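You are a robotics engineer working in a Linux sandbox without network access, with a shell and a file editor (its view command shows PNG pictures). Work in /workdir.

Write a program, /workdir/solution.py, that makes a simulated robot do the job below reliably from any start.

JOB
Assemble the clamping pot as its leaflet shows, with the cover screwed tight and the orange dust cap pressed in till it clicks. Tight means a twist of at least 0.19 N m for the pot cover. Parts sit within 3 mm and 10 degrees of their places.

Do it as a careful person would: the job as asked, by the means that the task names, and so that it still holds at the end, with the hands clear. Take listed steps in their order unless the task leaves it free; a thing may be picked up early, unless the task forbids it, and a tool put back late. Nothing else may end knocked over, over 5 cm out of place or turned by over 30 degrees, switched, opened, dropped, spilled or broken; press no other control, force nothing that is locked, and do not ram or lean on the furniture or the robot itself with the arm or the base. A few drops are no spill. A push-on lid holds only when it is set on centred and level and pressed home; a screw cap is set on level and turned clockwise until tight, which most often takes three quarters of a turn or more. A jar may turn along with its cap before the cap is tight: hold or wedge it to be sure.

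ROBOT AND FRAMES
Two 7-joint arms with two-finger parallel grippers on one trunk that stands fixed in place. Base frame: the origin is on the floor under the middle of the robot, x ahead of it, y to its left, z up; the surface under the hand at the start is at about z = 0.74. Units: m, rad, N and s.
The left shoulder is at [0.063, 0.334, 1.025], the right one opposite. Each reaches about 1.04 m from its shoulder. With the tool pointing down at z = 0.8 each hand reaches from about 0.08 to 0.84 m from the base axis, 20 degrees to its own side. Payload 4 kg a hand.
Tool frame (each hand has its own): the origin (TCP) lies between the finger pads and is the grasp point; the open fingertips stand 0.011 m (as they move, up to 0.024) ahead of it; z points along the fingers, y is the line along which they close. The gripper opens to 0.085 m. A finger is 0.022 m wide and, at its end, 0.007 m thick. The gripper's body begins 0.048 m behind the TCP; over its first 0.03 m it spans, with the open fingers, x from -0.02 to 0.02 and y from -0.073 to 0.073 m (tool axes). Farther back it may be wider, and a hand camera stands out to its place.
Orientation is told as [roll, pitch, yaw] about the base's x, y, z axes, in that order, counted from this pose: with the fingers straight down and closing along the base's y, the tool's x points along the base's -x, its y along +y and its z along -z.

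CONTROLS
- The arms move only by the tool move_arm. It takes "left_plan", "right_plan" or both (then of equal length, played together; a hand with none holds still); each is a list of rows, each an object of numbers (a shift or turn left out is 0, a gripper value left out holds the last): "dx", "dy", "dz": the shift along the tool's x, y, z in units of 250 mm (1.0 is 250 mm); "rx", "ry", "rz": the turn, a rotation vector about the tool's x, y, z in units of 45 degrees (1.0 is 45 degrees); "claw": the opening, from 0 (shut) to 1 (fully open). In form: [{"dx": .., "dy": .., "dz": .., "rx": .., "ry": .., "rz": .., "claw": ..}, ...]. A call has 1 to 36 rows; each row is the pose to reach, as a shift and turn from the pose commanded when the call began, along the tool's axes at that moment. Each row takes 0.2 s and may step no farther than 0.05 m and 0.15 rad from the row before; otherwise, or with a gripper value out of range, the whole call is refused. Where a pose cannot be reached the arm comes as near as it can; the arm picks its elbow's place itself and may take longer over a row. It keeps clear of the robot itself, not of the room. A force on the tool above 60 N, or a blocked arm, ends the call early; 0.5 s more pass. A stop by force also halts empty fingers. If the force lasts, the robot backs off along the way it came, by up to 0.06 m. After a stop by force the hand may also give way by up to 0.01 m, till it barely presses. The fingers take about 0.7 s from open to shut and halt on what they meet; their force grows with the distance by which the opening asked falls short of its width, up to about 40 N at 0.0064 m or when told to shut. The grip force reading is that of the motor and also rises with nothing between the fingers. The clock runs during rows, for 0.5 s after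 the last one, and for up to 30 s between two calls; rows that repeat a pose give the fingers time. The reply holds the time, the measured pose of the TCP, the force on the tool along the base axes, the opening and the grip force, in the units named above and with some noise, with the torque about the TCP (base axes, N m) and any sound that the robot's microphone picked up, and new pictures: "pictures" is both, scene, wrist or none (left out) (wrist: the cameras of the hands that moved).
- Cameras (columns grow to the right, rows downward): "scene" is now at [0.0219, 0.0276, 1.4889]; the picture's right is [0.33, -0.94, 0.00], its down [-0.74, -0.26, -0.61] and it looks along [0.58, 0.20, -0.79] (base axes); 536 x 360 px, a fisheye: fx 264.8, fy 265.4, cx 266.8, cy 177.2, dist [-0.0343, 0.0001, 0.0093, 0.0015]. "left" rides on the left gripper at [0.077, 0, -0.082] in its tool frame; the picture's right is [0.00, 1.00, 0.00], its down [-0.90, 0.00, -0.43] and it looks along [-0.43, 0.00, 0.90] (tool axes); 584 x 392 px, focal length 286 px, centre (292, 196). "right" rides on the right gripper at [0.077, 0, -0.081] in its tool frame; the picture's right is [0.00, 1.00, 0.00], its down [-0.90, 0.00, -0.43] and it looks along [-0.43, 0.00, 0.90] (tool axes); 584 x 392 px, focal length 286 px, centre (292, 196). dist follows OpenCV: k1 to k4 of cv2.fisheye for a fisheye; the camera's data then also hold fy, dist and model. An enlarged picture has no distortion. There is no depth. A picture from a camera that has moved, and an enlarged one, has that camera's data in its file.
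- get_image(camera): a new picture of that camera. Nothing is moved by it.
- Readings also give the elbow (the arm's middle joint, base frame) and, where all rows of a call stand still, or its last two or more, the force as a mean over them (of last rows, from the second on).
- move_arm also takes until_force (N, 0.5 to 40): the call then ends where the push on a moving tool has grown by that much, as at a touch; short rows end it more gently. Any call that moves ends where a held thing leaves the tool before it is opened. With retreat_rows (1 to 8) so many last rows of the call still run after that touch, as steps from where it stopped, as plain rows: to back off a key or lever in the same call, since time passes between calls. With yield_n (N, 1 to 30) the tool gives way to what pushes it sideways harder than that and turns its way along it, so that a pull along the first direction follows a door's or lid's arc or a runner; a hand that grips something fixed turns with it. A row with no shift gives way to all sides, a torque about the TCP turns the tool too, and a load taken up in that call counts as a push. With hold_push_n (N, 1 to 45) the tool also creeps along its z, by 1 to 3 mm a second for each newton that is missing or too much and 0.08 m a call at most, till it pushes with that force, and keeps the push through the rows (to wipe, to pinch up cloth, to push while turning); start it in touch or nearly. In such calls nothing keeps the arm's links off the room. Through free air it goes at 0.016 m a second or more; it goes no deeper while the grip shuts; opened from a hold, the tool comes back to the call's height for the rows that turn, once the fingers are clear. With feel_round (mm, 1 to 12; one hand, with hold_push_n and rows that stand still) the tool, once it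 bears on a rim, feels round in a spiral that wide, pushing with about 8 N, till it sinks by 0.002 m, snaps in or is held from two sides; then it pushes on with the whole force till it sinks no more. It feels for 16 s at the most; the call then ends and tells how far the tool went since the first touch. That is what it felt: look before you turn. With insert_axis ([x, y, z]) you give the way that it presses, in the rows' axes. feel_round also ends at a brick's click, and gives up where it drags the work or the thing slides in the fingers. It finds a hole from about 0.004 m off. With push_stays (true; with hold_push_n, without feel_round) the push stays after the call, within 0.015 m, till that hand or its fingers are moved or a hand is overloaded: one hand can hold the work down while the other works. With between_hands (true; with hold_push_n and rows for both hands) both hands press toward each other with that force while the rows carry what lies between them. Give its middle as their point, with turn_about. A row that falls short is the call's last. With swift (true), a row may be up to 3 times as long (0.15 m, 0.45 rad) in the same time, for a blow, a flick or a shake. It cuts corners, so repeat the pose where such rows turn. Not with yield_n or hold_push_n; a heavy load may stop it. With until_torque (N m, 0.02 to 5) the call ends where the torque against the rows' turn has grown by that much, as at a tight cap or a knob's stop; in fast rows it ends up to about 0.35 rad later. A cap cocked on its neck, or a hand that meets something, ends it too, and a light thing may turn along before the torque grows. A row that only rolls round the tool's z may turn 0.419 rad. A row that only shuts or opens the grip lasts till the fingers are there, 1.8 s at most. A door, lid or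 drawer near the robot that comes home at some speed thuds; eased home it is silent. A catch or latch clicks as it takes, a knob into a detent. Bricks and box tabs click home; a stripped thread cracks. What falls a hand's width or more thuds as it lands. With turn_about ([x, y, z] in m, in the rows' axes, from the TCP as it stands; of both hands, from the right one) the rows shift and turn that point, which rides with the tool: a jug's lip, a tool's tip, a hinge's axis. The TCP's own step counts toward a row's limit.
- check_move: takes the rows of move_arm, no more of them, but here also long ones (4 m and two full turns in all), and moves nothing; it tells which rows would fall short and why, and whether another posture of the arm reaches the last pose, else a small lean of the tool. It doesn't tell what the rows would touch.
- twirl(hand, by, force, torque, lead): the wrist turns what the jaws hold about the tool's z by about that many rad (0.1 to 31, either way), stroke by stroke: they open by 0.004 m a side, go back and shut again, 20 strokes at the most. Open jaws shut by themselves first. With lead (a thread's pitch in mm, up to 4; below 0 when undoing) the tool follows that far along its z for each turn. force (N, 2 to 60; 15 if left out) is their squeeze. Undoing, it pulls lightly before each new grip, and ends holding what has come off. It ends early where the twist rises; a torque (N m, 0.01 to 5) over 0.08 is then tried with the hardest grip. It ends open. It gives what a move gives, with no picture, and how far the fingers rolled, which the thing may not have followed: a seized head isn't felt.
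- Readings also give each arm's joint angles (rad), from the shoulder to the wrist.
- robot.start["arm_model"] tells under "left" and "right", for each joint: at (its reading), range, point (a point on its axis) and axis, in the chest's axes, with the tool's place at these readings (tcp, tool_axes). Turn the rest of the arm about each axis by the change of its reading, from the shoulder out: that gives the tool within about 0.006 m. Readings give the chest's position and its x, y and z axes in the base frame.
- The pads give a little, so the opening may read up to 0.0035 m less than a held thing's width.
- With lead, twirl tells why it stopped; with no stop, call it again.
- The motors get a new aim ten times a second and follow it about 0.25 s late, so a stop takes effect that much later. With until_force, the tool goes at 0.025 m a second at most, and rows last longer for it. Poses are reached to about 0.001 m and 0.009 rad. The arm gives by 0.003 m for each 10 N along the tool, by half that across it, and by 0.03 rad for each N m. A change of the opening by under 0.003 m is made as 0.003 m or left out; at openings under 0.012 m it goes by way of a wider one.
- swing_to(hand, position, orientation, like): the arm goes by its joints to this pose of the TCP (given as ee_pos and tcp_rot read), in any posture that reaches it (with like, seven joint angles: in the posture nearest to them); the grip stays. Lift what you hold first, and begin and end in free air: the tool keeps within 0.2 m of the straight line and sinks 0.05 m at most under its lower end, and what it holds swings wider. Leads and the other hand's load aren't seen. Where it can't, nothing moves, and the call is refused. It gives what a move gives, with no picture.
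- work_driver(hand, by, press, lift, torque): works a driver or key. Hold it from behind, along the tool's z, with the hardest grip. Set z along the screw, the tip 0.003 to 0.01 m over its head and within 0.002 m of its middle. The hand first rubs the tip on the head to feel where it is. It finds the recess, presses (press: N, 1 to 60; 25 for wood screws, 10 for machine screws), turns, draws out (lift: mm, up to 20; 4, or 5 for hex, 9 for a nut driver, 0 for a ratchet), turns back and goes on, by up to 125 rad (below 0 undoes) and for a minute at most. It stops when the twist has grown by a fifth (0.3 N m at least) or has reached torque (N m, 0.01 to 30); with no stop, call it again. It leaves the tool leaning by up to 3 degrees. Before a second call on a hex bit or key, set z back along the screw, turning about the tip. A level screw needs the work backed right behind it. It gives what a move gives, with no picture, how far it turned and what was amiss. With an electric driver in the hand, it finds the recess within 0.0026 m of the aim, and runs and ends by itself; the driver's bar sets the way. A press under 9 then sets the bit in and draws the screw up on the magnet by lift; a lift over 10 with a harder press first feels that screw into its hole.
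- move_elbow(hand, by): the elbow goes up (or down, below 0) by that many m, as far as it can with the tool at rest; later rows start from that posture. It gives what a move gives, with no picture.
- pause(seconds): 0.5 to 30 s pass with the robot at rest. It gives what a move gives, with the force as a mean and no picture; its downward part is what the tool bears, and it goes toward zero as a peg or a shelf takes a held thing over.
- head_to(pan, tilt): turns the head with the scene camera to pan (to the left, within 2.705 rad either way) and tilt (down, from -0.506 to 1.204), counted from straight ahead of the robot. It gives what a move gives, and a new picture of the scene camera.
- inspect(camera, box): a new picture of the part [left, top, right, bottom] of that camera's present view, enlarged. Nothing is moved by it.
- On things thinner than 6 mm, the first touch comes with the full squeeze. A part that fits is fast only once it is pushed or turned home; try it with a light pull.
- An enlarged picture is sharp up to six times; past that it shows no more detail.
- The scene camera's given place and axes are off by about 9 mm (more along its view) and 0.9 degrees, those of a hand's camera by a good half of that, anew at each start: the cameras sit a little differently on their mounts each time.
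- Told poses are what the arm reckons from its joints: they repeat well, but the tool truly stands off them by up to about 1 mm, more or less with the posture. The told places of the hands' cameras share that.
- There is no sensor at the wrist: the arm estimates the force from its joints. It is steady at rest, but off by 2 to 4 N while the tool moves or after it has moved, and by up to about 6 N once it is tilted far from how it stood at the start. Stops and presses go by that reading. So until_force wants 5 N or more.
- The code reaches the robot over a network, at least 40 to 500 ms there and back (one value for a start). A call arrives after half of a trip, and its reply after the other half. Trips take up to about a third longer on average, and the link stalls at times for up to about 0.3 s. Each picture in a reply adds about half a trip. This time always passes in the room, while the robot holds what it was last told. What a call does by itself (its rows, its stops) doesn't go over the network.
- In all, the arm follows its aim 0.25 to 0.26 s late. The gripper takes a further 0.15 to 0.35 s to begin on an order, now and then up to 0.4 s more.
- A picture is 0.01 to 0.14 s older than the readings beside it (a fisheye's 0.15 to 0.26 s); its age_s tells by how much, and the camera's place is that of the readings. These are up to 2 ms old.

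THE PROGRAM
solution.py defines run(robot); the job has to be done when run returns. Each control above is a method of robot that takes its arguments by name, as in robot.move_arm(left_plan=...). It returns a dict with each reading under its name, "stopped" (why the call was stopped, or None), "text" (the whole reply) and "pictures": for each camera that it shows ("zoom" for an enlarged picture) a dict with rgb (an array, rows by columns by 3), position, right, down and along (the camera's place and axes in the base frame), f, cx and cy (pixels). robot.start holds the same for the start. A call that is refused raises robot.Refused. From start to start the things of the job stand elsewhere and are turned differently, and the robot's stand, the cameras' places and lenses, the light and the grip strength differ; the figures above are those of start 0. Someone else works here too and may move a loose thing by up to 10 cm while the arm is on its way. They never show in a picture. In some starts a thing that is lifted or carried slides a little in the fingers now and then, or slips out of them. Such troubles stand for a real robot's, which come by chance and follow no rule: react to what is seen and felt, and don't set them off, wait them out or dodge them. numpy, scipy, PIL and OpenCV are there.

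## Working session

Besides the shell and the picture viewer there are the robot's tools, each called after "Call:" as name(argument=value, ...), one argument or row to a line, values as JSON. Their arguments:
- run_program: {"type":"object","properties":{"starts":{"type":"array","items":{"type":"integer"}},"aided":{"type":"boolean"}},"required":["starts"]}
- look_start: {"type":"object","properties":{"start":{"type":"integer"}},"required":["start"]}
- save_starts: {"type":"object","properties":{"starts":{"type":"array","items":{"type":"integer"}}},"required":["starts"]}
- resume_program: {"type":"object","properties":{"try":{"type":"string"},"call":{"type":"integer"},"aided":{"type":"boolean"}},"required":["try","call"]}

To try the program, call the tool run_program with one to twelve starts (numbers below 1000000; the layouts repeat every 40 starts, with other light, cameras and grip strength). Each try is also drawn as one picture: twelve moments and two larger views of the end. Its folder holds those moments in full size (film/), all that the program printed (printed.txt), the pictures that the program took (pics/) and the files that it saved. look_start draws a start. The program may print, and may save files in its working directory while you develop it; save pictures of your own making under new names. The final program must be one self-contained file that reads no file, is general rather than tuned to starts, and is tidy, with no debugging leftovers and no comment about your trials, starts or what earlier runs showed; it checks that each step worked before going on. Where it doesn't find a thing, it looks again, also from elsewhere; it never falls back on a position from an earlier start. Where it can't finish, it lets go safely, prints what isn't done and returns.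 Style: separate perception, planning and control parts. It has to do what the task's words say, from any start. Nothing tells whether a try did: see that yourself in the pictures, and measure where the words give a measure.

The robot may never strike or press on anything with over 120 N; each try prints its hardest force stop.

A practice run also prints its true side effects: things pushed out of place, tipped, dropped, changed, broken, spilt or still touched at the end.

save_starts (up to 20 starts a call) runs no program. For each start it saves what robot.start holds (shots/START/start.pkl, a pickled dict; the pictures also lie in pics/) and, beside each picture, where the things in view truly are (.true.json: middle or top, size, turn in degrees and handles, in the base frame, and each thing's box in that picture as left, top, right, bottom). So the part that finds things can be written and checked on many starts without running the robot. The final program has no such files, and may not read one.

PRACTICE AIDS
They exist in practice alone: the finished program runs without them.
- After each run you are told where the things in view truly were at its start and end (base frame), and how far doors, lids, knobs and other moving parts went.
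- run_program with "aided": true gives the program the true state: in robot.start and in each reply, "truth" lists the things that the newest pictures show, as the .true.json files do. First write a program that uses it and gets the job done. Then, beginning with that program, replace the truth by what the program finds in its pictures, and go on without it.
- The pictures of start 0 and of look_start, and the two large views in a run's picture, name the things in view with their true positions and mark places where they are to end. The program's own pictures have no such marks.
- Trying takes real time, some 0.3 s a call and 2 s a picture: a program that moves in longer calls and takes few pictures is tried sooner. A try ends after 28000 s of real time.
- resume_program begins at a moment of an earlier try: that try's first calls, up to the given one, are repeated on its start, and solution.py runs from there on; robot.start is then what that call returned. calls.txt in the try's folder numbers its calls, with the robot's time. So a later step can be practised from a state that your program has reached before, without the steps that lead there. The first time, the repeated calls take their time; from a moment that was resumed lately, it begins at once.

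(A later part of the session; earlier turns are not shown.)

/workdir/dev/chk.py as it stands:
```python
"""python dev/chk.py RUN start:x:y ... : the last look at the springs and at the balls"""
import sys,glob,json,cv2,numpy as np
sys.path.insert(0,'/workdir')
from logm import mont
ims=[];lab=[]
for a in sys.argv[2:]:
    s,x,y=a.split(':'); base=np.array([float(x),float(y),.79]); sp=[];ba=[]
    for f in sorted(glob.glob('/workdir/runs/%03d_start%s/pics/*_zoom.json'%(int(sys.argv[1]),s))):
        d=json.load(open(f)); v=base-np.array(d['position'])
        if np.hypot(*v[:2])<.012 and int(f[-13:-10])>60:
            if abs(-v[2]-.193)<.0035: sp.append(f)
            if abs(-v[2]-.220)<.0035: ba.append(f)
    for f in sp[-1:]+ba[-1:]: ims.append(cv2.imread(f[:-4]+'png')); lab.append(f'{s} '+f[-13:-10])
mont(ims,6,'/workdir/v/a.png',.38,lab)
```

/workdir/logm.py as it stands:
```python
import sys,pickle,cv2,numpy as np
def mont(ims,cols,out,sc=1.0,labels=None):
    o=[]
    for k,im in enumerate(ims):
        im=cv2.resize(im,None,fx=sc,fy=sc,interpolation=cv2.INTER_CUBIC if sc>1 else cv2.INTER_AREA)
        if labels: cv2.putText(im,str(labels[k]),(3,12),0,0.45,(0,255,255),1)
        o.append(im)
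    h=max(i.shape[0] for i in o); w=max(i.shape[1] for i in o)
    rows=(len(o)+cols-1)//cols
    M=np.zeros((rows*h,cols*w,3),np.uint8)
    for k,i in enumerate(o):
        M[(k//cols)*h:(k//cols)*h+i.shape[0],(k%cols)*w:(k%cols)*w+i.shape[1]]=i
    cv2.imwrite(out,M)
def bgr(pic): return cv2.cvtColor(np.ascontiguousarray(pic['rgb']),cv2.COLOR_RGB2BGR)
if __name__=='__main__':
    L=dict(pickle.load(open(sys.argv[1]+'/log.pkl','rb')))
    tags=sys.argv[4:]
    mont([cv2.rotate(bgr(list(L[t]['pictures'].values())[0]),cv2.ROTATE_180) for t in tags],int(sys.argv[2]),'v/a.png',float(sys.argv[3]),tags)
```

Call:
run_program(
  starts=[468,469,470,471,472,473,474,475,476,477,478,479],
)

```text
start 468: the program ran to its end; ended at 738 s after 323 calls; force stops 0; side effects: none; picture: runs/100_start468/film.png
truly, at the start (base frame, m): die spring middle [0.677, 0.139, 0.751], turned -165.0 degrees; die spring middle [0.625, 0.26, 0.759], turned 154.0 degrees; die spring middle [0.49, 0.304, 0.759], turned 168.0 degrees; die spring middle [0.511, 0.25, 0.759], turned -77.0 degrees; pot piston middle [0.562, 0.389, 0.748], turned 151.0 degrees; ball cage middle [0.46, 0.165, 0.753], turned -70.0 degrees; steel ball middle [0.593, 0.33, 0.754], turned 6.0 degrees; steel ball middle [0.522, 0.245, 0.754], turned 1.0 degrees; steel ball middle [0.513, 0.105, 0.754], turned 157.0 degrees; pot cover middle [0.458, -0.19, 0.783], turned -35.0 degrees; dust cap middle [0.359, -0.123, 0.754], turned 38.0 degrees; clamping pot base middle [0.55, 0.02, 0.772], turned -90.0 degrees; pot kit board middle [0.52, 0.02, 0.75], turned -90.0 degrees; sliding jaw middle [0.61, 0.528, 0.751], turned 92.0 degrees; leaflet middle [0.806, -0.117, 0.873], turned -91.0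 degrees; fixed jaw middle [0.61, 0.592, 0.751], turned 92.0 degrees
truly, at the end (base frame, m): die spring middle [0.565, 0.035, 0.772], turned -125.0 degrees; die spring middle [0.535, 0.005, 0.772], turned -156.0 degrees; die spring middle [0.565, 0.005, 0.772], turned 127.0 degrees; die spring middle [0.535, 0.034, 0.772], turned -96.0 degrees; pot piston middle [0.55, 0.02, 0.791], turned 71.0 degrees; ball cage middle [0.55, 0.019, 0.799], turned -91.0 degrees; steel ball middle [0.57, 0.019, 0.804], turned 38.0 degrees; steel ball middle [0.539, 0.002, 0.804], turned -82.0 degrees; steel ball middle [0.54, 0.037, 0.804], turned 158.0 degrees; pot cover middle [0.55, 0.02, 0.795], turned -36.0 degrees; dust cap middle [0.55, 0.02, 0.834], turned 46.0 degrees; fixed jaw middle [0.61, 0.592, 0.751], turned 92.0 degrees; sliding jaw middle [0.61, 0.528, 0.751], turned 92.0 degrees
Done: find the base on its board.
Done: put the four springs into the base.
Done: put the piston on the post.
Done: put the cage on the piston.
Done: put the three balls into the cage.
Done: screw the cover tight.
Done: press the dust cap in.

start 469: the program ran to its end; ended at 767 s after 364 calls; force stops 0; side effects: none; picture: runs/100_start469/film.png
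truly, at the start (base frame, m): die spring middle [0.434, 0.2, 0.759], turned 36.0 degrees; die spring middle [0.42, 0.238, 0.759], turned -41.0 degrees; die spring middle [0.594, 0.322, 0.746], turned 179.0 degrees; die spring middle [0.552, 0.293, 0.759], turned -150.0 degrees; pot piston middle [0.656, 0.321, 0.754], turned 108.0 degrees; ball cage middle [0.477, 0.135, 0.753], turned 96.0 degrees; steel ball middle [0.634, 0.104, 0.754], turned 76.0 degrees; steel ball middle [0.493, 0.27, 0.754], turned 102.0 degrees; steel ball middle [0.408, 0.107, 0.754], turned 159.0 degrees; pot cover middle [0.567, -0.147, 0.783], turned -109.0 degrees; dust cap middle [0.476, -0.212, 0.761], turned -79.0 degrees; sliding jaw middle [0.61, 0.478, 0.751], turned 92.0 degrees; clamping knob middle [0.697, 0.458, 0.758], turned -90.0 degrees; clamping pot base middle [0.55, -0.03, 0.772], turned -90.0 degrees; fixed jaw middle [0.61, 0.542, 0.751], turned 92.0 degrees; pot kit board middle [0.52, -0.03, 0.75], turned -90.0 degrees
truly, at the end (base frame, m): die spring middle [0.565, -0.015, 0.772], turned 96.0 degrees; die spring middle [0.535, -0.015, 0.772], turned -60.0 degrees; die spring middle [0.566, -0.045, 0.772], turned -95.0 degrees; die spring middle [0.535, -0.045, 0.772], turned -89.0 degrees; pot piston middle [0.55, -0.03, 0.791], turned 43.0 degrees; ball cage middle [0.55, -0.03, 0.799], turned 30.0 degrees; steel ball middle [0.57, -0.03, 0.804], turned 76.0 degrees; steel ball middle [0.54, -0.048, 0.804], turned 102.0 degrees; steel ball middle [0.54, -0.012, 0.804], turned 159.0 degrees; pot cover middle [0.55, -0.03, 0.795], turned -108.0 degrees; dust cap middle [0.55, -0.03, 0.835], turned -68.0 degrees; fixed jaw middle [0.61, 0.542, 0.751],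 turned 92.0 degrees; sliding jaw middle [0.61, 0.478, 0.751], turned 92.0 degrees
Done: find the base on its board.
Done: put the four springs into the base.
Done: put the piston on the post.
Done: put the cage on the piston.
Done: put the three balls into the cage.
Done: screw the cover tight.
Done: press the dust cap in.

start 470: the program ran to its end; ended at 676 s after 326 calls; force stops 0; side effects: none; picture: runs/100_start470/film.png
truly, at the start (base frame, m): die spring middle [0.665, 0.079, 0.759], turned -29.0 degrees; die spring middle [0.423, 0.162, 0.759], turned -127.0 degrees; die spring middle [0.446, 0.254, 0.759], turned 44.0 degrees; die spring middle [0.503, 0.283, 0.751], turned -92.0 degrees; pot piston middle [0.503, 0.206, 0.756], turned 0.0 degrees; ball cage middle [0.652, 0.191, 0.753], turned 5.0 degrees; steel ball middle [0.656, 0.136, 0.754], turned -156.0 degrees; steel ball middle [0.453, 0.144, 0.754], turned 79.0 degrees; steel ball middle [0.597, 0.127, 0.766], turned -170.0 degrees; pot cover middle [0.512, -0.309, 0.783], turned 78.0 degrees; dust cap middle [0.583, -0.225, 0.759], turned 71.0 degrees; sliding jaw middle [0.61, 0.428, 0.751], turned 92.0 degrees; clamping knob middle [0.697, 0.408, 0.758], turned -90.0 degrees; clamping pot base middle [0.55, -0.08, 0.772], turned -90.0 degrees; fixed jaw middle [0.61, 0.492, 0.751], turned 92.0 degrees; pot kit board middle [0.52, -0.08, 0.75], turned -90.0 degrees
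truly, at the end (base frame, m): die spring middle [0.565, -0.065, 0.772], turned 28.0 degrees; die spring middle [0.535, -0.065, 0.772], turned -139.0 degrees; die spring middle [0.535, -0.095, 0.772], turned 103.0 degrees; die spring middle [0.565, -0.096, 0.772], turned -121.0 degrees; pot piston middle [0.55, -0.08, 0.791], turned 0.0 degrees; ball cage middle [0.55, -0.081, 0.799], turned 30.0 degrees; steel ball middle [0.57, -0.08, 0.804], turned -162.0 degrees; steel ball middle [0.539, -0.097, 0.804], turned 78.0 degrees; steel ball middle [0.539, -0.063, 0.804], turned -166.0 degrees; pot cover middle [0.55, -0.08, 0.795], turned 78.0 degrees; dust cap middle [0.55, -0.08, 0.834], turned 70.0 degrees; fixed jaw middle [0.61, 0.492, 0.751], turned 92.0 degrees; sliding jaw middle [0.61, 0.428, 0.751], turned 92.0 degrees
Done: find the base on its board.
Done: put the four springs into the base.
Done: put the piston on the post.
Done: put the cage on the piston.
Done: put the three balls into the cage.
Setback: the cover doesn't look as it did from above
Setback: the cover is no longer where it was
Done: screw the cover tight.
Done: press the dust cap in.

start 471: the program ran to its end; ended at 806 s after 332 calls; force stops 0; side effects: none; picture: runs/100_start471/film.png
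truly, at the start (base frame, m): die spring middle [0.587, 0.061, 0.759], turned 28.0 degrees; die spring middle [0.835, 0.189, 0.751], turned 32.0 degrees; die spring middle [0.584, 0.165, 0.759], turned 17.0 degrees; die spring middle [0.719, 0.227, 0.759], turned -83.0 degrees; pot piston middle [0.76, 0.285, 0.753], turned 122.0 degrees; ball cage middle [0.662, 0.029, 0.753], turned 128.0 degrees; steel ball middle [0.635, 0.09, 0.754], turned 174.0 degrees; steel ball middle [0.831, 0.102, 0.746], turned -122.0 degrees; steel ball middle [0.757, 0.145, 0.766], turned -37.0 degrees; pot cover middle [0.756, -0.2, 0.783], turned 114.0 degrees; dust cap middle [0.533, -0.286, 0.759], turned 33.0 degrees; pot kit board middle [0.67, -0.08, 0.75], turned -90.0 degrees; clamping pot base middle [0.7, -0.08, 0.772], turned -90.0 degrees; sliding jaw middle [0.76, 0.428, 0.751], turned 92.0 degrees
truly, at the end (base frame, m): die spring middle [0.715, -0.065, 0.772], turned 26.0 degrees; die spring middle [0.685, -0.095, 0.772], turned 63.0 degrees; die spring middle [0.686, -0.065, 0.772], turned -64.0 degrees; die spring middle [0.715, -0.096, 0.772], turned -114.0 degrees; pot piston middle [0.7, -0.08, 0.791], turned 52.0 degrees; ball cage middle [0.701, -0.079, 0.799], turned 150.0 degrees; steel ball middle [0.721, -0.079, 0.804], turned 159.0 degrees; steel ball middle [0.69, -0.062, 0.804], turned -137.0 degrees; steel ball middle [0.69, -0.097, 0.804], turned -59.0 degrees; pot cover middle [0.7, -0.08, 0.795], turned 113.0 degrees; dust cap middle [0.7, -0.08, 0.834], turned 34.0 degrees
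Done: find the base on its board.
Done: put the four springs into the base.
Done: put the piston on the post.
Done: put the cage on the piston.
Done: put the three balls into the cage.
Done: screw the cover tight.
Done: press the dust cap in.

start 472: the program ran to its end; ended at 701 s after 333 calls; force stops 0; side effects: none; picture: runs/100_start472/film.png
truly, at the start (base frame, m): die spring middle [0.586, 0.006, 0.759], turned -165.0 degrees; die spring middle [0.737, 0.015, 0.751], turned 50.0 degrees; die spring middle [0.58, 0.281, 0.751], turned -81.0 degrees; die spring middle [0.68, -0.002, 0.759], turned 77.0 degrees; pot piston middle [0.54, 0.135, 0.756], turned -179.0 degrees; ball cage middle [0.52, 0.247, 0.753], turned -162.0 degrees; steel ball middle [0.734, 0.108, 0.746], turned -176.0 degrees; steel ball middle [0.645, 0.002, 0.754], turned -26.0 degrees; steel ball middle [0.452, 0.182, 0.754], turned 1.0 degrees; pot cover middle [0.587, -0.295, 0.783], turned 25.0 degrees; dust cap middle [0.447, -0.223, 0.759], turned 98.0 degrees; sliding jaw middle [0.66, 0.428, 0.751], turned 92.0 degrees; clamping pot base middle [0.6, -0.08, 0.772], turned -90.0 degrees; pot kit board middle [0.57, -0.08, 0.75], turned -90.0 degrees; clamping knob middle [0.747, 0.408, 0.758], turned -90.0 degrees; fixed jaw middle [0.66, 0.492, 0.751], turned 92.0 degrees
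truly, at the end (base frame, m): die spring middle [0.615, -0.066, 0.772], turned -96.0 degrees; die spring middle [0.586, -0.095, 0.772], turned 119.0 degrees; die spring middle [0.615, -0.095, 0.772], turned -112.0 degrees; die spring middle [0.585, -0.065, 0.772], turned 65.0 degrees; pot piston middle [0.6, -0.08, 0.791], turned 180.0 degrees; ball cage middle [0.601, -0.079, 0.799], turned 149.0 degrees; steel ball middle [0.621, -0.079, 0.804], turned -29.0 degrees; steel ball middle [0.591, -0.097, 0.804], turned 1.0 degrees; pot cover middle [0.6, -0.08, 0.795], turned 26.0 degrees; dust cap middle [0.6, -0.08, 0.834], turned 98.0 degrees; fixed jaw middle [0.66, 0.492, 0.751], turned 92.0 degrees
Done: find the base on its board.
Done: put the four springs into the base.
Done: put the piston on the post.
Done: put the cage on the piston.
Done: put the three balls into the cage.
Done: screw the cover tight.
Done: press the dust cap in.

start 473: the program ran to its end; ended at 806 s after 364 calls; force stops 0; side effects: none; picture: runs/100_start473/film.png
truly, at the start (base frame, m): die spring middle [0.746, 0.198, 0.759], turned -128.0 degrees; die spring middle [0.623, 0.314, 0.751], turned -164.0 degrees; die spring middle [0.782, 0.233, 0.751], turned 33.0 degrees; die spring middle [0.686, 0.33, 0.746], turned 176.0 degrees; pot piston middle [0.552, 0.311, 0.756], turned 14.0 degrees; ball cage middle [0.506, 0.112, 0.753], turned 83.0 degrees; steel ball middle [0.73, 0.132, 0.754], turned -25.0 degrees; steel ball middle [0.604, 0.221, 0.754], turned -44.0 degrees; steel ball middle [0.562, 0.212, 0.754], turned 63.0 degrees; pot cover middle [0.686, -0.255, 0.783], turned -5.0 degrees; dust cap middle [0.612, -0.144, 0.759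], turned 140.0 degrees; pot kit board middle [0.62, -0.03, 0.75], turned -90.0 degrees; clamping pot base middle [0.65, -0.03, 0.772], turned -90.0 degrees
truly, at the end (base frame, m): die spring middle [0.666, -0.015, 0.772], turned -76.0 degrees; die spring middle [0.635, -0.045, 0.772], turned -114.0 degrees; die spring middle [0.635, -0.015, 0.772], turned 3.0 degrees; die spring middle [0.666, -0.045, 0.772], turned 120.0 degrees; pot piston middle [0.65, -0.03, 0.791], turned -67.0 degrees; ball cage middle [0.65, -0.031, 0.799], turned 30.0 degrees; steel ball middle [0.67, -0.031, 0.804], turned -32.0 degrees; steel ball middle [0.64, -0.013, 0.804], turned -39.0 degrees; steel ball middle [0.639, -0.048, 0.804], turned 64.0 degrees; pot cover middle [0.65, -0.03, 0.795], turned -6.0 degrees; dust cap middle [0.65, -0.03, 0.834], turned 143.0 degrees
Done: find the base on its board.
Done: put the four springs into the base.
Done: put the piston on the post.
Done: put the cage on the piston.
Done: put the three balls into the cage.
Done: screw the cover tight.
Done: press the dust cap in.

start 474: the program ran to its end; ended at 873 s after 367 calls; force stops 0; side effects: none; picture: runs/100_start474/film.png
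truly, at the start (base frame, m): die spring middle [0.667, 0.113, 0.759], turned -58.0 degrees; die spring middle [0.588, 0.03, 0.759], turned 128.0 degrees; die spring middle [0.5, -0.009, 0.759], turned -178.0 degrees; die spring middle [0.734, 0.282, 0.751], turned -123.0 degrees; pot piston middle [0.609, 0.252, 0.756], turned -155.0 degrees; ball cage middle [0.761, 0.206, 0.753], turned -22.0 degrees; steel ball middle [0.553, 0.06, 0.754], turned -84.0 degrees; steel ball middle [0.531, 0.236, 0.754], turned 135.0 degrees; steel ball middle [0.696, 0.402, 0.746], turned 0.0 degrees; pot cover middle [0.649, -0.368, 0.783], turned 47.0 degrees; dust cap middle [0.528, -0.229, 0.759], turned -139.0 degrees; clamping pot base middle [0.65, -0.08, 0.772], turned -90.0 degrees; pot kit board middle [0.62, -0.08, 0.75], turned -90.0 degrees; sliding jaw middle [0.71, 0.428, 0.751], turned 92.0 degrees; clamping knob middle [0.797, 0.408, 0.758], turned -90.0 degrees; fixed jaw middle [0.71, 0.492, 0.751], turned 92.0 degrees
truly, at the end (base frame, m): die spring middle [0.635, -0.095, 0.772], turned -59.0 degrees; die spring middle [0.665, -0.065, 0.772], turned 140.0 degrees; die spring middle [0.636, -0.065, 0.772], turned 101.0 degrees; die spring middle [0.665, -0.096, 0.772], turned 175.0 degrees; pot piston middle [0.65, -0.08, 0.791], turned -105.0 degrees; ball cage middle [0.65, -0.081, 0.799], turned -89.0 degrees; steel ball middle [0.67, -0.08, 0.804], turned -84.0 degrees; steel ball middle [0.64, -0.063, 0.804], turned 126.0 degrees; steel ball middle [0.641, -0.098, 0.804], turned -70.0 degrees; pot cover middle [0.65, -0.08, 0.795], turned 47.0 degrees; dust cap middle [0.65, -0.08, 0.835], turned -139.0 degrees
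Done: find the base on its board.
Done: put the four springs into the base.
Done: put the piston on the post.
Done: put the cage on the piston.
Done: put the three balls into the cage.
Done: screw the cover tight.
Done: press the dust cap in.

start 475: the program ran to its end; ended at 897 s after 390 calls; force stops 0; side effects: none; picture: runs/100_start475/film.png
truly, at the start (base frame, m): die spring middle [0.739, 0.139, 0.759], turned 126.0 degrees; die spring middle [0.604, 0.145, 0.759], turned 14.0 degrees; die spring middle [0.731, 0.108, 0.759], turned 54.0 degrees; die spring middle [0.739, 0.227, 0.759], turned -65.0 degrees; pot piston middle [0.654, 0.251, 0.756], turned 8.0 degrees; ball cage middle [0.55, 0.028, 0.753], turned -103.0 degrees; steel ball middle [0.779, 0.184, 0.746], turned 95.0 degrees; steel ball middle [0.768, 0.22, 0.754], turned -47.0 degrees; steel ball middle [0.561, 0.244, 0.754], turned -52.0 degrees; pot cover middle [0.665, -0.209, 0.783], turned 23.0 degrees; dust cap middle [0.451, -0.179, 0.754], turned 105.0 degrees; clamping pot base middle [0.65, -0.08, 0.772], turned -90.0 degrees; pot kit board middle [0.62, -0.08, 0.75], turned -90.0 degrees; sliding jaw middle [0.71, 0.428, 0.751], turned 92.0 degrees; fixed jaw middle [0.71, 0.492, 0.751], turned 92.0 degrees; clamping knob middle [0.797, 0.408, 0.758], turned -90.0 degrees
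truly, at the end (base frame, m): die spring middle [0.636, -0.065, 0.772], turned -4.0 degrees; die spring middle [0.666, -0.096, 0.772], turned -90.0 degrees; pot piston middle [0.651, -0.08, 0.791], turned 54.0 degrees; ball cage middle [0.65, -0.08, 0.799], turned -90.0 degrees; steel ball middle [0.671, -0.08, 0.804], turned 67.0 degrees; steel ball middle [0.64, -0.098, 0.804], turned 173.0 degrees; steel ball middle [0.64, -0.062, 0.804], turned -107.0 degrees; pot cover middle [0.65, -0.08, 0.795], turned 23.0 degrees; dust cap middle [0.65, -0.08, 0.834], turned 166.0 degrees
Done: find the base on its board.
Setback: the part slipped out of the fingers
Done: put the four springs into the base.
Done: put the piston on the post.
Done: put the cage on the piston.
Setback: the fingers closed to 2 mm on the ball
Done: put the three balls into the cage.
Done: screw the cover tight.
Done: press the dust cap in.

start 476: the program ran to its end; ended at 732 s after 340 calls; force stops 0; side effects: none; picture: runs/100_start476/film.png
truly, at the start (base frame, m): die spring middle [0.444, 0.188, 0.759], turned -44.0 degrees; die spring middle [0.501, 0.044, 0.759], turned 41.0 degrees; die spring middle [0.577, -0.018, 0.759], turned -67.0 degrees; die spring middle [0.417, -0.011, 0.759], turned -120.0 degrees; pot piston middle [0.414, 0.1, 0.756], turned 159.0 degrees; ball cage middle [0.663, 0.037, 0.753], turned -21.0 degrees; steel ball middle [0.449, -0.002, 0.754], turned -55.0 degrees; steel ball middle [0.686, -0.047, 0.746], turned -27.0 degrees; steel ball middle [0.667, 0.025, 0.765], turned -144.0 degrees; pot cover middle [0.61, -0.257, 0.783], turned -71.0 degrees; dust cap middle [0.5, -0.238, 0.759], turned 173.0 degrees; clamping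 pot base middle [0.55, -0.13, 0.772], turned -90.0 degrees; pot kit board middle [0.52, -0.13, 0.75], turned -90.0 degrees; leaflet middle [0.801, -0.297, 0.873], turned -92.0 degrees; sliding jaw middle [0.61, 0.378, 0.751], turned 92.0 degrees
truly, at the end (base frame, m): die spring middle [0.565, -0.146, 0.772], turned -63.0 degrees; die spring middle [0.536, -0.145, 0.772], turned -58.0 degrees; die spring middle [0.566, -0.115, 0.772], turned -96.0 degrees; die spring middle [0.536, -0.115, 0.772], turned -119.0 degrees; pot piston middle [0.55, -0.13, 0.791], turned 159.0 degrees; ball cage middle [0.55, -0.13, 0.799], turned -91.0 degrees; steel ball middle [0.541, -0.112, 0.804], turned -55.0 degrees; steel ball middle [0.541, -0.147, 0.804], turned -144.0 degrees; pot cover middle [0.55, -0.13, 0.795], turned -72.0 degrees; dust cap middle [0.55, -0.13, 0.835], turned 174.0 degrees; fixed jaw middle [0.61, 0.442, 0.751], turned 92.0 degrees; sliding jaw middle [0.61, 0.378, 0.751], turned 92.0 degrees
Done: find the base on its board.
Done: put the four springs into the base.
Done: put the piston on the post.
Done: put the cage on the piston.
Done: put the three balls into the cage.
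Done: screw the cover tight.
Done: press the dust cap in.

start 477: the program ran to its end; ended at 750 s after 339 calls; force stops 0; side effects: none; picture: runs/100_start477/film.png
truly, at the start (base frame, m): die spring middle [0.622, -0.043, 0.759], turned -71.0 degrees; die spring middle [0.462, -0.058, 0.759], turned -61.0 degrees; die spring middle [0.533, -0.047, 0.759], turned 63.0 degrees; die spring middle [0.579, -0.013, 0.759], turned -75.0 degrees; pot piston middle [0.514, 0.155, 0.756], turned 26.0 degrees; ball cage middle [0.472, 0.04, 0.753], turned -122.0 degrees; steel ball middle [0.531, 0.224, 0.746], turned -67.0 degrees; steel ball middle [0.631, 0.146, 0.766], turned 126.0 degrees; steel ball middle [0.695, 0.132, 0.754], turned -177.0 degrees; pot cover middle [0.584, -0.255, 0.783], turned -40.0 degrees; dust cap middle [0.646, -0.4, 0.759], turned 103.0 degrees; clamping pot base middle [0.6, -0.13, 0.772], turned -90.0 degrees; pot kit board middle [0.57, -0.13, 0.75], turned -90.0 degrees; leaflet middle [0.891, -0.274, 0.873], turned -84.0 degrees
truly, at the end (base frame, m): die spring middle [0.615, -0.115, 0.772], turned -62.0 degrees; die spring middle [0.615, -0.145, 0.772], turned -141.0 degrees; die spring middle [0.586, -0.115, 0.772], turned -7.0 degrees; die spring middle [0.586, -0.145, 0.772], turned -56.0 degrees; pot piston middle [0.6, -0.13, 0.791], turned 16.0 degrees; ball cage middle [0.6, -0.129, 0.799], turned -90.0 degrees; steel ball middle [0.59, -0.147, 0.804], turned -37.0 degrees; steel ball middle [0.59, -0.112, 0.804], turned 126.0 degrees; steel ball middle [0.621, -0.13, 0.804], turned 170.0 degrees; pot cover middle [0.6, -0.13, 0.795], turned -40.0 degrees; dust cap middle [0.6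, -0.13, 0.834], turned 114.0 degrees; fixed jaw middle [0.66, 0.442, 0.751], turned 92.0 degrees
Done: find the base on its board.
Done: put the four springs into the base.
Done: put the piston on the post.
Done: put the cage on the piston.
Done: put the three balls into the cage.
Done: screw the cover tight.
Done: press the dust cap in.

start 478: the program ran to its end; ended at 718 s after 319 calls; force stops 0; side effects: none; picture: runs/100_start478/film.png
truly, at the start (base frame, m): die spring middle [0.607, 0.242, 0.759], turned 33.0 degrees; die spring middle [0.655, 0.118, 0.759], turned -2.0 degrees; die spring middle [0.572, 0.206, 0.759], turned 7.0 degrees; die spring middle [0.509, 0.13, 0.759], turned 26.0 degrees; pot piston middle [0.643, 0.042, 0.756], turned 96.0 degrees; ball cage middle [0.456, 0.046, 0.753], turned 57.0 degrees; steel ball middle [0.548, 0.019, 0.754], turned 84.0 degrees; steel ball middle [0.633, 0.203, 0.754], turned -93.0 degrees; steel ball middle [0.621, 0.16, 0.754], turned 139.0 degrees; pot cover middle [0.584, -0.367, 0.783], turned 2.0 degrees; dust cap middle [0.543, -0.257, 0.759], turned -91.0 degrees; clamping pot base middle [0.55, -0.08, 0.772], turned -90.0 degrees; pot kit board middle [0.52, -0.08, 0.75], turned -90.0 degrees; sliding jaw middle [0.61, 0.428, 0.751], turned 92.0 degrees; clamping knob middle [0.697, 0.408, 0.758], turned -90.0 degrees; fixed jaw middle [0.61, 0.492, 0.751], turned 92.0 degrees
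truly, at the end (base frame, m): die spring middle [0.566, -0.095, 0.772], turned -17.0 degrees; die spring middle [0.565, -0.066, 0.772], turned 57.0 degrees; die spring middle [0.535, -0.095, 0.772], turned 38.0 degrees; die spring middle [0.535, -0.065, 0.772], turned 6.0 degrees; pot piston middle [0.55, -0.08, 0.791], turned 75.0 degrees; ball cage middle [0.551, -0.081, 0.799], turned 30.0 degrees; steel ball middle [0.571, -0.08, 0.804], turned 73.0 degrees; steel ball middle [0.54, -0.098, 0.804], turned -106.0 degrees; steel ball middle [0.541, -0.063, 0.804], turned 130.0 degrees; pot cover middle [0.55, -0.08, 0.795], turned 0.0 degrees; dust cap middle [0.55, -0.08, 0.834], turned -91.0 degrees; fixed jaw middle [0.61, 0.492, 0.751], turned 92.0 degrees; sliding jaw middle [0.61, 0.428, 0.751], turned 92.0 degrees
Done: find the base on its board.
Done: put the four springs into the base.
Done: put the piston on the post.
Done: put the cage on the piston.
Done: put the three balls into the cage.
Done: screw the cover tight.
Done: press the dust cap in.

start 479: the program ran to its end; ended at 776 s after 344 calls; force stops 0; side effects: none; picture: runs/100_start479/film.png
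truly, at the start (base frame, m): die spring middle [0.572, 0.224, 0.751], turned -154.0 degrees; die spring middle [0.596, -0.05, 0.759], turned -118.0 degrees; die spring middle [0.612, 0.23, 0.751], turned -47.0 degrees; die spring middle [0.578, 0.179, 0.759], turned -175.0 degrees; pot piston middle [0.742, 0.217, 0.755], turned -62.0 degrees; ball cage middle [0.525, -0.011, 0.753], turned 134.0 degrees; steel ball middle [0.551, 0.124, 0.754], turned -59.0 degrees; steel ball middle [0.704, 0.05, 0.766], turned -50.0 degrees; steel ball middle [0.727, -0.024, 0.754], turned -22.0 degrees; pot cover middle [0.572, -0.389, 0.783], turned -163.0 degrees; dust cap middle [0.691, -0.355, 0.759], turned 130.0 degrees; pot kit board middle [0.62, -0.13, 0.75], turned -90.0 degrees; clamping pot base middle [0.65, -0.13, 0.772], turned -90.0 degrees
truly, at the end (base frame, m): die spring middle [0.635, -0.145, 0.772], turned -164.0 degrees; die spring middle [0.665, -0.115, 0.772], turned -108.0 degrees; die spring middle [0.665, -0.145, 0.772], turned -139.0 degrees; die spring middle [0.636, -0.115, 0.772], turned 104.0 degrees; pot piston middle [0.65, -0.13, 0.791], turned -145.0 degrees; ball cage middle [0.65, -0.13, 0.799], turned 149.0 degrees; steel ball middle [0.64, -0.148, 0.804], turned -59.0 degrees; steel ball middle [0.64, -0.113, 0.804], turned -134.0 degrees; pot cover middle [0.65, -0.13, 0.795], turned -153.0 degrees; dust cap middle [0.65, -0.13, 0.834], turned 130.0 degrees
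Done: find the base on its board.
Done: put the four springs into the base.
Done: put the piston on the post.
Done: put the cage on the piston.
Done: put the three balls into the cage.
Setback: the part slipped out of the fingers
Done: screw the cover tight.
Done: press the dust cap in.
```

```bash
cd /workdir && python dev/chk.py 100 472:0.6:-0.08 475:0.65:-0.08 476:0.55:-0.13 479:0.65:-0.13
```

```text
(no output)
```

View /workdir/v/a.png

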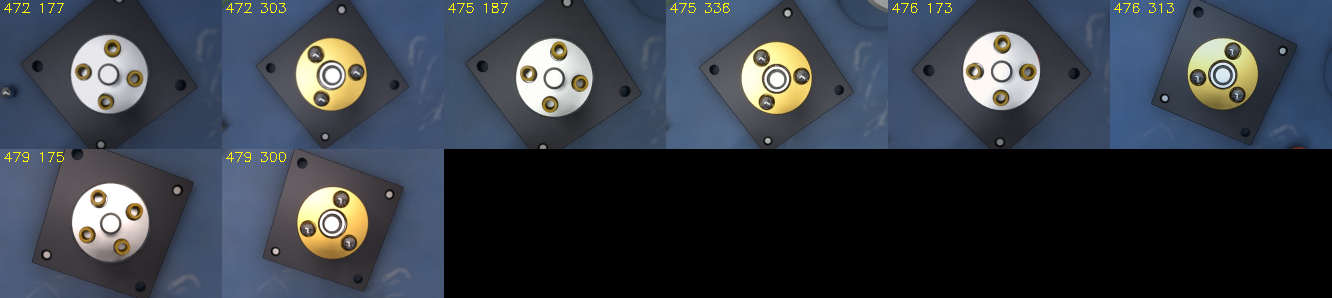

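Call:
run_program(
  starts=[480,481,482,483,484,485,486,487],
)

```text
start 480: the program ran to its end; ended at 740 s after 323 calls; force stops 0; side effects: none; picture: runs/101_start480/film.png
truly, at the start (base frame, m): die spring middle [0.501, 0.261, 0.759], turned -99.0 degrees; die spring middle [0.666, 0.214, 0.759], turned -38.0 degrees; die spring middle [0.723, 0.244, 0.759], turned -19.0 degrees; pot piston middle [0.58, 0.169, 0.756], turned 136.0 degrees; ball cage middle [0.736, 0.13, 0.753], turned 54.0 degrees; steel ball middle [0.672, 0.334, 0.754], turned -143.0 degrees; steel ball middle [0.792, 0.302, 0.746], turned 29.0 degrees; steel ball middle [0.547, 0.278, 0.754], turned 48.0 degrees; pot cover middle [0.633, -0.203, 0.783], turned -130.0 degrees; dust cap middle [0.518, -0.163, 0.759], turned 125.0 degrees; pot kit board middle [0.62, 0.02, 0.75], turned -90.0 degrees; clamping pot base middle [0.65, 0.02, 0.772], turned -90.0 degrees; sliding jaw middle [0.71, 0.528, 0.751], turned 92.0 degrees; fixed jaw middle [0.71, 0.592, 0.751], turned 92.0 degrees; clamping knob middle [0.797, 0.508, 0.758], turned -90.0 degrees; aluminium billet middle [0.801, 0.59, 0.757], turned 2.0 degrees
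truly, at the end (base frame, m): die spring middle [0.664, 0.005, 0.772], turned -130.0 degrees; die spring middle [0.635, 0.005, 0.772], turned -128.0 degrees; pot piston middle [0.651, 0.02, 0.791], turned 135.0 degrees; ball cage middle [0.651, 0.019, 0.799], turned 29.0 degrees; steel ball middle [0.641, 0.037, 0.804], turned -144.0 degrees; steel ball middle [0.64, 0.002, 0.804], turned 11.0 degrees; steel ball middle [0.671, 0.019, 0.804], turned 131.0 degrees; pot cover middle [0.65, 0.02, 0.795], turned -131.0 degrees; dust cap middle [0.65, 0.02, 0.835], turned 125.0 degrees
Done: find the base on its board.
Done: put the four springs into the base.
Done: put the piston on the post.
Done: put the cage on the piston.
Done: put the three balls into the cage.
Done: screw the cover tight.
Done: press the dust cap in.

start 481: the program ran to its end; ended at 712 s after 322 calls; force stops 0; side effects: none; picture: runs/101_start481/film.png
truly, at the start (base frame, m): die spring middle [0.722, 0.129, 0.759], turned 50.0 degrees; die spring middle [0.639, 0.112, 0.759], turned 59.0 degrees; die spring middle [0.725, 0.076, 0.759], turned -101.0 degrees; die spring middle [0.642, 0.166, 0.751], turned 20.0 degrees; pot piston middle [0.742, 0.007, 0.756], turned 71.0 degrees; ball cage middle [0.597, -0.07, 0.753], turned 96.0 degrees; steel ball middle [0.654, -0.054, 0.754], turned 168.0 degrees; steel ball middle [0.521, -0.031, 0.754], turned -51.0 degrees; steel ball middle [0.73, -0.094, 0.754], turned 103.0 degrees; pot cover middle [0.481, -0.351, 0.783], turned 53.0 degrees; dust cap middle [0.597, -0.308, 0.761], turned 47.0 degrees; clamping pot base middle [0.65, -0.18, 0.772], turned -90.0 degrees; pot kit board middle [0.62, -0.18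, 0.75], turned -90.0 degrees
truly, at the end (base frame, m): die spring middle [0.636, -0.195, 0.772], turned 51.0 degrees; die spring middle [0.636, -0.165, 0.772], turned 60.0 degrees; die spring middle [0.665, -0.164, 0.772], turned -62.0 degrees; die spring middle [0.666, -0.195, 0.772], turned -59.0 degrees; pot piston middle [0.651, -0.18, 0.791], turned 70.0 degrees; ball cage middle [0.651, -0.18, 0.799], turned 30.0 degrees; steel ball middle [0.641, -0.197, 0.804], turned -44.0 degrees; pot cover middle [0.65, -0.18, 0.795], turned 55.0 degrees; dust cap middle [0.65, -0.18, 0.834], turned 56.0 degrees
Done: find the base on its board.
Done: put the four springs into the base.
Done: put the piston on the post.
Done: put the cage on the piston.
Done: put the three balls into the cage.
Done: screw the cover tight.
Done: press the dust cap in.

start 482: the program ran to its end; ended at 851 s after 345 calls; force stops 0; side effects: none; picture: runs/101_start482/film.png
truly, at the start (base frame, m): die spring middle [0.554, 0.154, 0.759], turned -91.0 degrees; die spring middle [0.727, 0.029, 0.759], turned 148.0 degrees; die spring middle [0.618, 0.047, 0.759], turned 123.0 degrees; die spring middle [0.614, 0.169, 0.751], turned -81.0 degrees; pot piston middle [0.501, -0.047, 0.756], turned 159.0 degrees; ball cage middle [0.701, 0.177, 0.75], turned -90.0 degrees; steel ball middle [0.697, -0.082, 0.754], turned -31.0 degrees; steel ball middle [0.763, 0.063, 0.754], turned -84.0 degrees; pot cover middle [0.726, -0.438, 0.783], turned 161.0 degrees; dust cap middle [0.554, -0.282, 0.759], turned -17.0 degrees; pot kit board middle [0.62, -0.18, 0.75], turned -90.0 degrees; clamping pot base middle [0.65, -0.18, 0.772], turned -90.0 degrees
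truly, at the end (base frame, m): die spring middle [0.635, -0.194, 0.772], turned -91.0 degrees; die spring middle [0.666, -0.165, 0.772], turned 178.0 degrees; die spring middle [0.636, -0.165, 0.772], turned 83.0 degrees; die spring middle [0.665, -0.195, 0.772], turned -161.0 degrees; pot piston middle [0.65, -0.18, 0.791], turned 158.0 degrees; ball cage middle [0.651, -0.18, 0.799], turned 149.0 degrees; steel ball middle [0.64, -0.198, 0.804], turned -104.0 degrees; pot cover middle [0.65, -0.18, 0.795], turned 161.0 degrees; dust cap middle [0.65, -0.18, 0.834], turned -16.0 degrees
Done: find the base on its board.
Done: put the four springs into the base.
Done: put the piston on the post.
Done: put the cage on the piston.
Done: put the three balls into the cage.
Done: screw the cover tight.
Done: press the dust cap in.

start 483: the program ran to its end; ended at 693 s after 326 calls; force stops 0; side effects: none; picture: runs/101_start483/film.png
truly, at the start (base frame, m): die spring middle [0.615, 0.218, 0.751], turned -34.0 degrees; die spring middle [0.695, 0.074, 0.759], turned -116.0 degrees; die spring middle [0.558, -0.045, 0.759], turned 50.0 degrees; die spring middle [0.681, -0.052, 0.759], turned 170.0 degrees; pot piston middle [0.528, 0.145, 0.756], turned 103.0 degrees; ball cage middle [0.711, 0.208, 0.752], turned 109.0 degrees; steel ball middle [0.582, 0.181, 0.754], turned -174.0 degrees; steel ball middle [0.477, -0.024, 0.754], turned 120.0 degrees; steel ball middle [0.683, -0.018, 0.754], turned -61.0 degrees; pot cover middle [0.644, -0.407, 0.783], turned -11.0 degrees; dust cap middle [0.562, -0.381, 0.759], turned 123.0 degrees; clamping pot base middle [0.6, -0.13, 0.772], turned -90.0 degrees; pot kit board middle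 [0.57, -0.13, 0.75], turned -90.0 degrees; leaflet middle [0.874, -0.295, 0.873], turned -93.0 degrees
truly, at the end (base frame, m): die spring middle [0.615, -0.146, 0.772], turned -64.0 degrees; die spring middle [0.586, -0.145, 0.772], turned -105.0 degrees; die spring middle [0.585, -0.115, 0.772], turned -21.0 degrees; pot piston middle [0.6, -0.13, 0.791], turned 93.0 degrees; ball cage middle [0.6, -0.131, 0.799], turned 30.0 degrees; steel ball middle [0.62, -0.13, 0.804], turned -161.0 degrees; steel ball middle [0.59, -0.148, 0.804], turned 119.0 degrees; steel ball middle [0.59, -0.113, 0.804], turned -61.0 degrees; pot cover middle [0.6, -0.13, 0.795], turned 0.0 degrees; dust cap middle [0.6, -0.13, 0.834], turned 133.0 degrees; fixed jaw middle [0.66, 0.442, 0.751], turned 92.0 degrees
Done: find the base on its board.
Done: put the four springs into the base.
Done: put the piston on the post.
Done: put the cage on the piston.
Done: put the three balls into the cage.
Done: screw the cover tight.
Done: press the dust cap in.

start 484: the program ran to its end; ended at 710 s after 343 calls; force stops 0; side effects: none; picture: runs/101_start484/film.png
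truly, at the start (base frame, m): die spring middle [0.401, 0.256, 0.759], turned 64.0 degrees; die spring middle [0.539, 0.332, 0.751], turned 67.0 degrees; die spring middle [0.654, 0.058, 0.759], turned -125.0 degrees; die spring middle [0.481, 0.162, 0.759], turned 93.0 degrees; pot piston middle [0.458, 0.27, 0.756], turned 16.0 degrees; ball cage middle [0.607, 0.323, 0.751], turned 149.0 degrees; steel ball middle [0.49, 0.118, 0.754], turned -174.0 degrees; steel ball middle [0.484, 0.134, 0.754], turned -83.0 degrees; steel ball middle [0.587, 0.214, 0.766], turned -3.0 degrees; pot cover middle [0.392, -0.202, 0.783], turned 80.0 degrees; dust cap middle [0.602, -0.284, 0.759], turned 15.0 degrees; sliding jaw middle [0.61, 0.478, 0.751], turned 92.0 degrees; clamping knob middle [0.697, 0.458, 0.758], turned -90.0 degrees; fixed jaw middle [0.61, 0.542, 0.751], turned 92.0 degrees; aluminium billet middle [0.701, 0.54, 0.757], turned 2.0 degrees; clamping pot base middle [0.55, -0.03, 0.772], turned -90.0 degrees
truly, at the end (base frame, m): die spring middle [0.565, -0.045, 0.772], turned 33.0 degrees; die spring middle [0.565, -0.015, 0.772], turned -28.0 degrees; die spring middle [0.535, -0.015, 0.772], turned 53.0 degrees; pot piston middle [0.55, -0.03, 0.791], turned 20.0 degrees; ball cage middle [0.55, -0.031, 0.799], turned 30.0 degrees; steel ball middle [0.57, -0.031, 0.804], turned 178.0 degrees; steel ball middle [0.54, -0.013, 0.804], turned -87.0 degrees; steel ball middle [0.54, -0.048, 0.804], turned -4.0 degrees; pot cover middle [0.55, -0.03, 0.795], turned 79.0 degrees; dust cap middle [0.55, -0.03, 0.834], turned 15.0 degrees; fixed jaw middle [0.61, 0.542, 0.751], turned 92.0 degrees; sliding jaw middle [0.61, 0.478, 0.751], turned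 92.0 degrees
Done: find the base on its board.
Setback: the fingers closed to 0 mm on the spring
Done: put the four springs into the base.
Done: put the piston on the post.
Done: put the cage on the piston.
Done: put the three balls into the cage.
Done: screw the cover tight.
Done: press the dust cap in.

start 485: the program ran to its end; ended at 613 s after 245 calls; force stops 0; side effects: none; picture: runs/101_start485/film.png
truly, at the start (base frame, m): die spring middle [0.71, 0.141, 0.759], turned -52.0 degrees; die spring middle [0.605, 0.046, 0.759], turned -162.0 degrees; die spring middle [0.453, 0.234, 0.759], turned -136.0 degrees; die spring middle [0.681, 0.228, 0.759], turned -12.0 degrees; pot piston middle [0.518, 0.242, 0.756], turned 111.0 degrees; ball cage middle [0.492, 0.093, 0.753], turned 120.0 degrees; steel ball middle [0.666, 0.284, 0.754], turned -82.0 degrees; steel ball middle [0.644, 0.116, 0.758], turned -12.0 degrees; steel ball middle [0.592, 0.096, 0.754], turned -111.0 degrees; pot cover middle [0.619, -0.309, 0.783], turned 115.0 degrees; dust cap middle [0.548, -0.189, 0.761], turned -108.0 degrees; clamping pot base middle [0.6, -0.03, 0.772], turned -90.0 degrees; pot kit board middle [0.57, -0.03, 0.75], turned -90.0 degrees; sliding jaw middle [0.66, 0.478, 0.751], turned 92.0 degrees
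truly, at the end (base frame, m): die spring middle [0.585, -0.015, 0.772], turned -72.0 degrees; die spring middle [0.615, -0.015, 0.772], turned -112.0 degrees; die spring middle [0.616, -0.045, 0.772], turned -168.0 degrees; die spring middle [0.584, -0.045, 0.772], turned 48.0 degrees; pot piston middle [0.6, -0.03, 0.791], turned 110.0 degrees; ball cage middle [0.601, -0.03, 0.799], turned 150.0 degrees; steel ball middle [0.59, -0.013, 0.804], turned -140.0 degrees; steel ball middle [0.645, 0.116, 0.758], turned -12.0 degrees; steel ball middle [0.621, -0.031, 0.804], turned -101.0 degrees; pot cover middle [0.619, -0.309, 0.783], turned 115.0 degrees; dust cap middle [0.548, -0.189, 0.761], turned -108.0 degrees; fixed jaw middle [0.66, 0.542, 0.751], turned 92.0 degrees; sliding jaw middle [0.66, 0.478, 0.751], turned 92.0 degrees
Done: find the base on its board.
Done: put the four springs into the base.
Done: put the piston on the post.
Done: put the cage on the piston.
Setback: there is no way to take the ball
Setback: there is no way to take the ball
Setback: there is no way to take the ball
Setback: there is no way to take the ball
Setback: there is no way to take the ball
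Setback: there is no way to take the ball
Setback: there is no way to take the ball
Setback: there is no way to take the ball
Not done: put the three balls into the cage; screw the cover tight; press the dust cap in (there is no way to take the ball).

start 486: the program ran to its end; ended at 667 s after 323 calls; force stops 0; side effects: none; picture: runs/101_start486/film.png
truly, at the start (base frame, m): die spring middle [0.62, 0.104, 0.759], turned 151.0 degrees; die spring middle [0.669, 0.298, 0.759], turned -115.0 degrees; die spring middle [0.68, 0.117, 0.759], turned 126.0 degrees; die spring middle [0.611, 0.235, 0.759], turned -104.0 degrees; pot piston middle [0.513, 0.18, 0.756], turned -32.0 degrees; ball cage middle [0.659, 0.374, 0.751], turned 75.0 degrees; steel ball middle [0.782, 0.319, 0.746], turned 87.0 degrees; steel ball middle [0.564, 0.106, 0.754], turned -145.0 degrees; steel ball middle [0.503, 0.252, 0.754], turned -54.0 degrees; pot cover middle [0.455, -0.107, 0.781], turned 59.0 degrees; dust cap middle [0.613, -0.255, 0.759], turned 18.0 degrees; clamping pot base middle [0.65, 0.02, 0.772], turned -90.0 degrees; pot kit board middle [0.62, 0.02, 0.75], turned -90.0 degrees; leaflet middle [0.918, -0.112, 0.873], turned -85.0 degrees; sliding jaw middle [0.71, 0.528, 0.751], turned 92.0 degrees
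truly, at the end (base frame, m): die spring middle [0.665, 0.034, 0.772], turned -151.0 degrees; die spring middle [0.665, 0.005, 0.772], turned -166.0 degrees; die spring middle [0.635, 0.035, 0.772], turned 105.0 degrees; die spring middle [0.635, 0.005, 0.772], turned -55.0 degrees; pot piston middle [0.65, 0.02, 0.791], turned -31.0 degrees; ball cage middle [0.651, 0.02, 0.799], turned 29.0 degrees; steel ball middle [0.671, 0.02, 0.804], turned 87.0 degrees; steel ball middle [0.641, 0.038, 0.804], turned -146.0 degrees; steel ball middle [0.641, 0.003, 0.804], turned -59.0 degrees; pot cover middle [0.65, 0.02, 0.795], turned 68.0 degrees; dust cap middle [0.65, 0.02, 0.834], turned 18.0 degrees
Done: find the base on its board.
Done: put the four springs into the base.
Done: put the piston on the post.
Done: put the cage on the piston.
Done: put the three balls into the cage.
Done: screw the cover tight.
Done: press the dust cap in.

start 487: the program ran to its end; ended at 730 s after 339 calls; force stops 0; side effects: none; picture: runs/101_start487/film.png
truly, at the start (base frame, m): die spring middle [0.736, 0.136, 0.759], turned 29.0 degrees; die spring middle [0.828, 0.118, 0.751], turned -136.0 degrees; die spring middle [0.65, 0.119, 0.759], turned 170.0 degrees; die spring middle [0.553, -0.057, 0.759], turned 27.0 degrees; pot piston middle [0.559, 0.083, 0.756], turned 47.0 degrees; ball cage middle [0.61, -0.035, 0.753], turned -70.0 degrees; steel ball middle [0.606, -0.055, 0.758], turned 112.0 degrees; steel ball middle [0.707, -0.086, 0.754], turned -23.0 degrees; pot cover middle [0.785, -0.415, 0.783], turned 33.0 degrees; dust cap middle [0.694, -0.363, 0.759], turned 134.0 degrees; pot kit board middle [0.67, -0.18, 0.75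], turned -90.0 degrees; clamping pot base middle [0.7, -0.18, 0.772], turned -90.0 degrees
truly, at the end (base frame, m): die spring middle [0.685, -0.195, 0.772], turned 50.0 degrees; die spring middle [0.715, -0.195, 0.772], turned -156.0 degrees; die spring middle [0.685, -0.164, 0.772], turned 91.0 degrees; die spring middle [0.716, -0.165, 0.772], turned 50.0 degrees; pot piston middle [0.7, -0.18, 0.791], turned 47.0 degrees; ball cage middle [0.7, -0.18, 0.799], turned -90.0 degrees; steel ball middle [0.69, -0.198, 0.804], turned 97.0 degrees; pot cover middle [0.7, -0.18, 0.795], turned 42.0 degrees; dust cap middle [0.7, -0.18, 0.835], turned 135.0 degrees
Done: find the base on its board.
Setback: the spring doesn't look as it did from above
Done: put the four springs into the base.
Done: put the piston on the post.
Done: put the cage on the piston.
Done: put the three balls into the cage.
Done: screw the cover tight.
Done: press the dust cap in.
```

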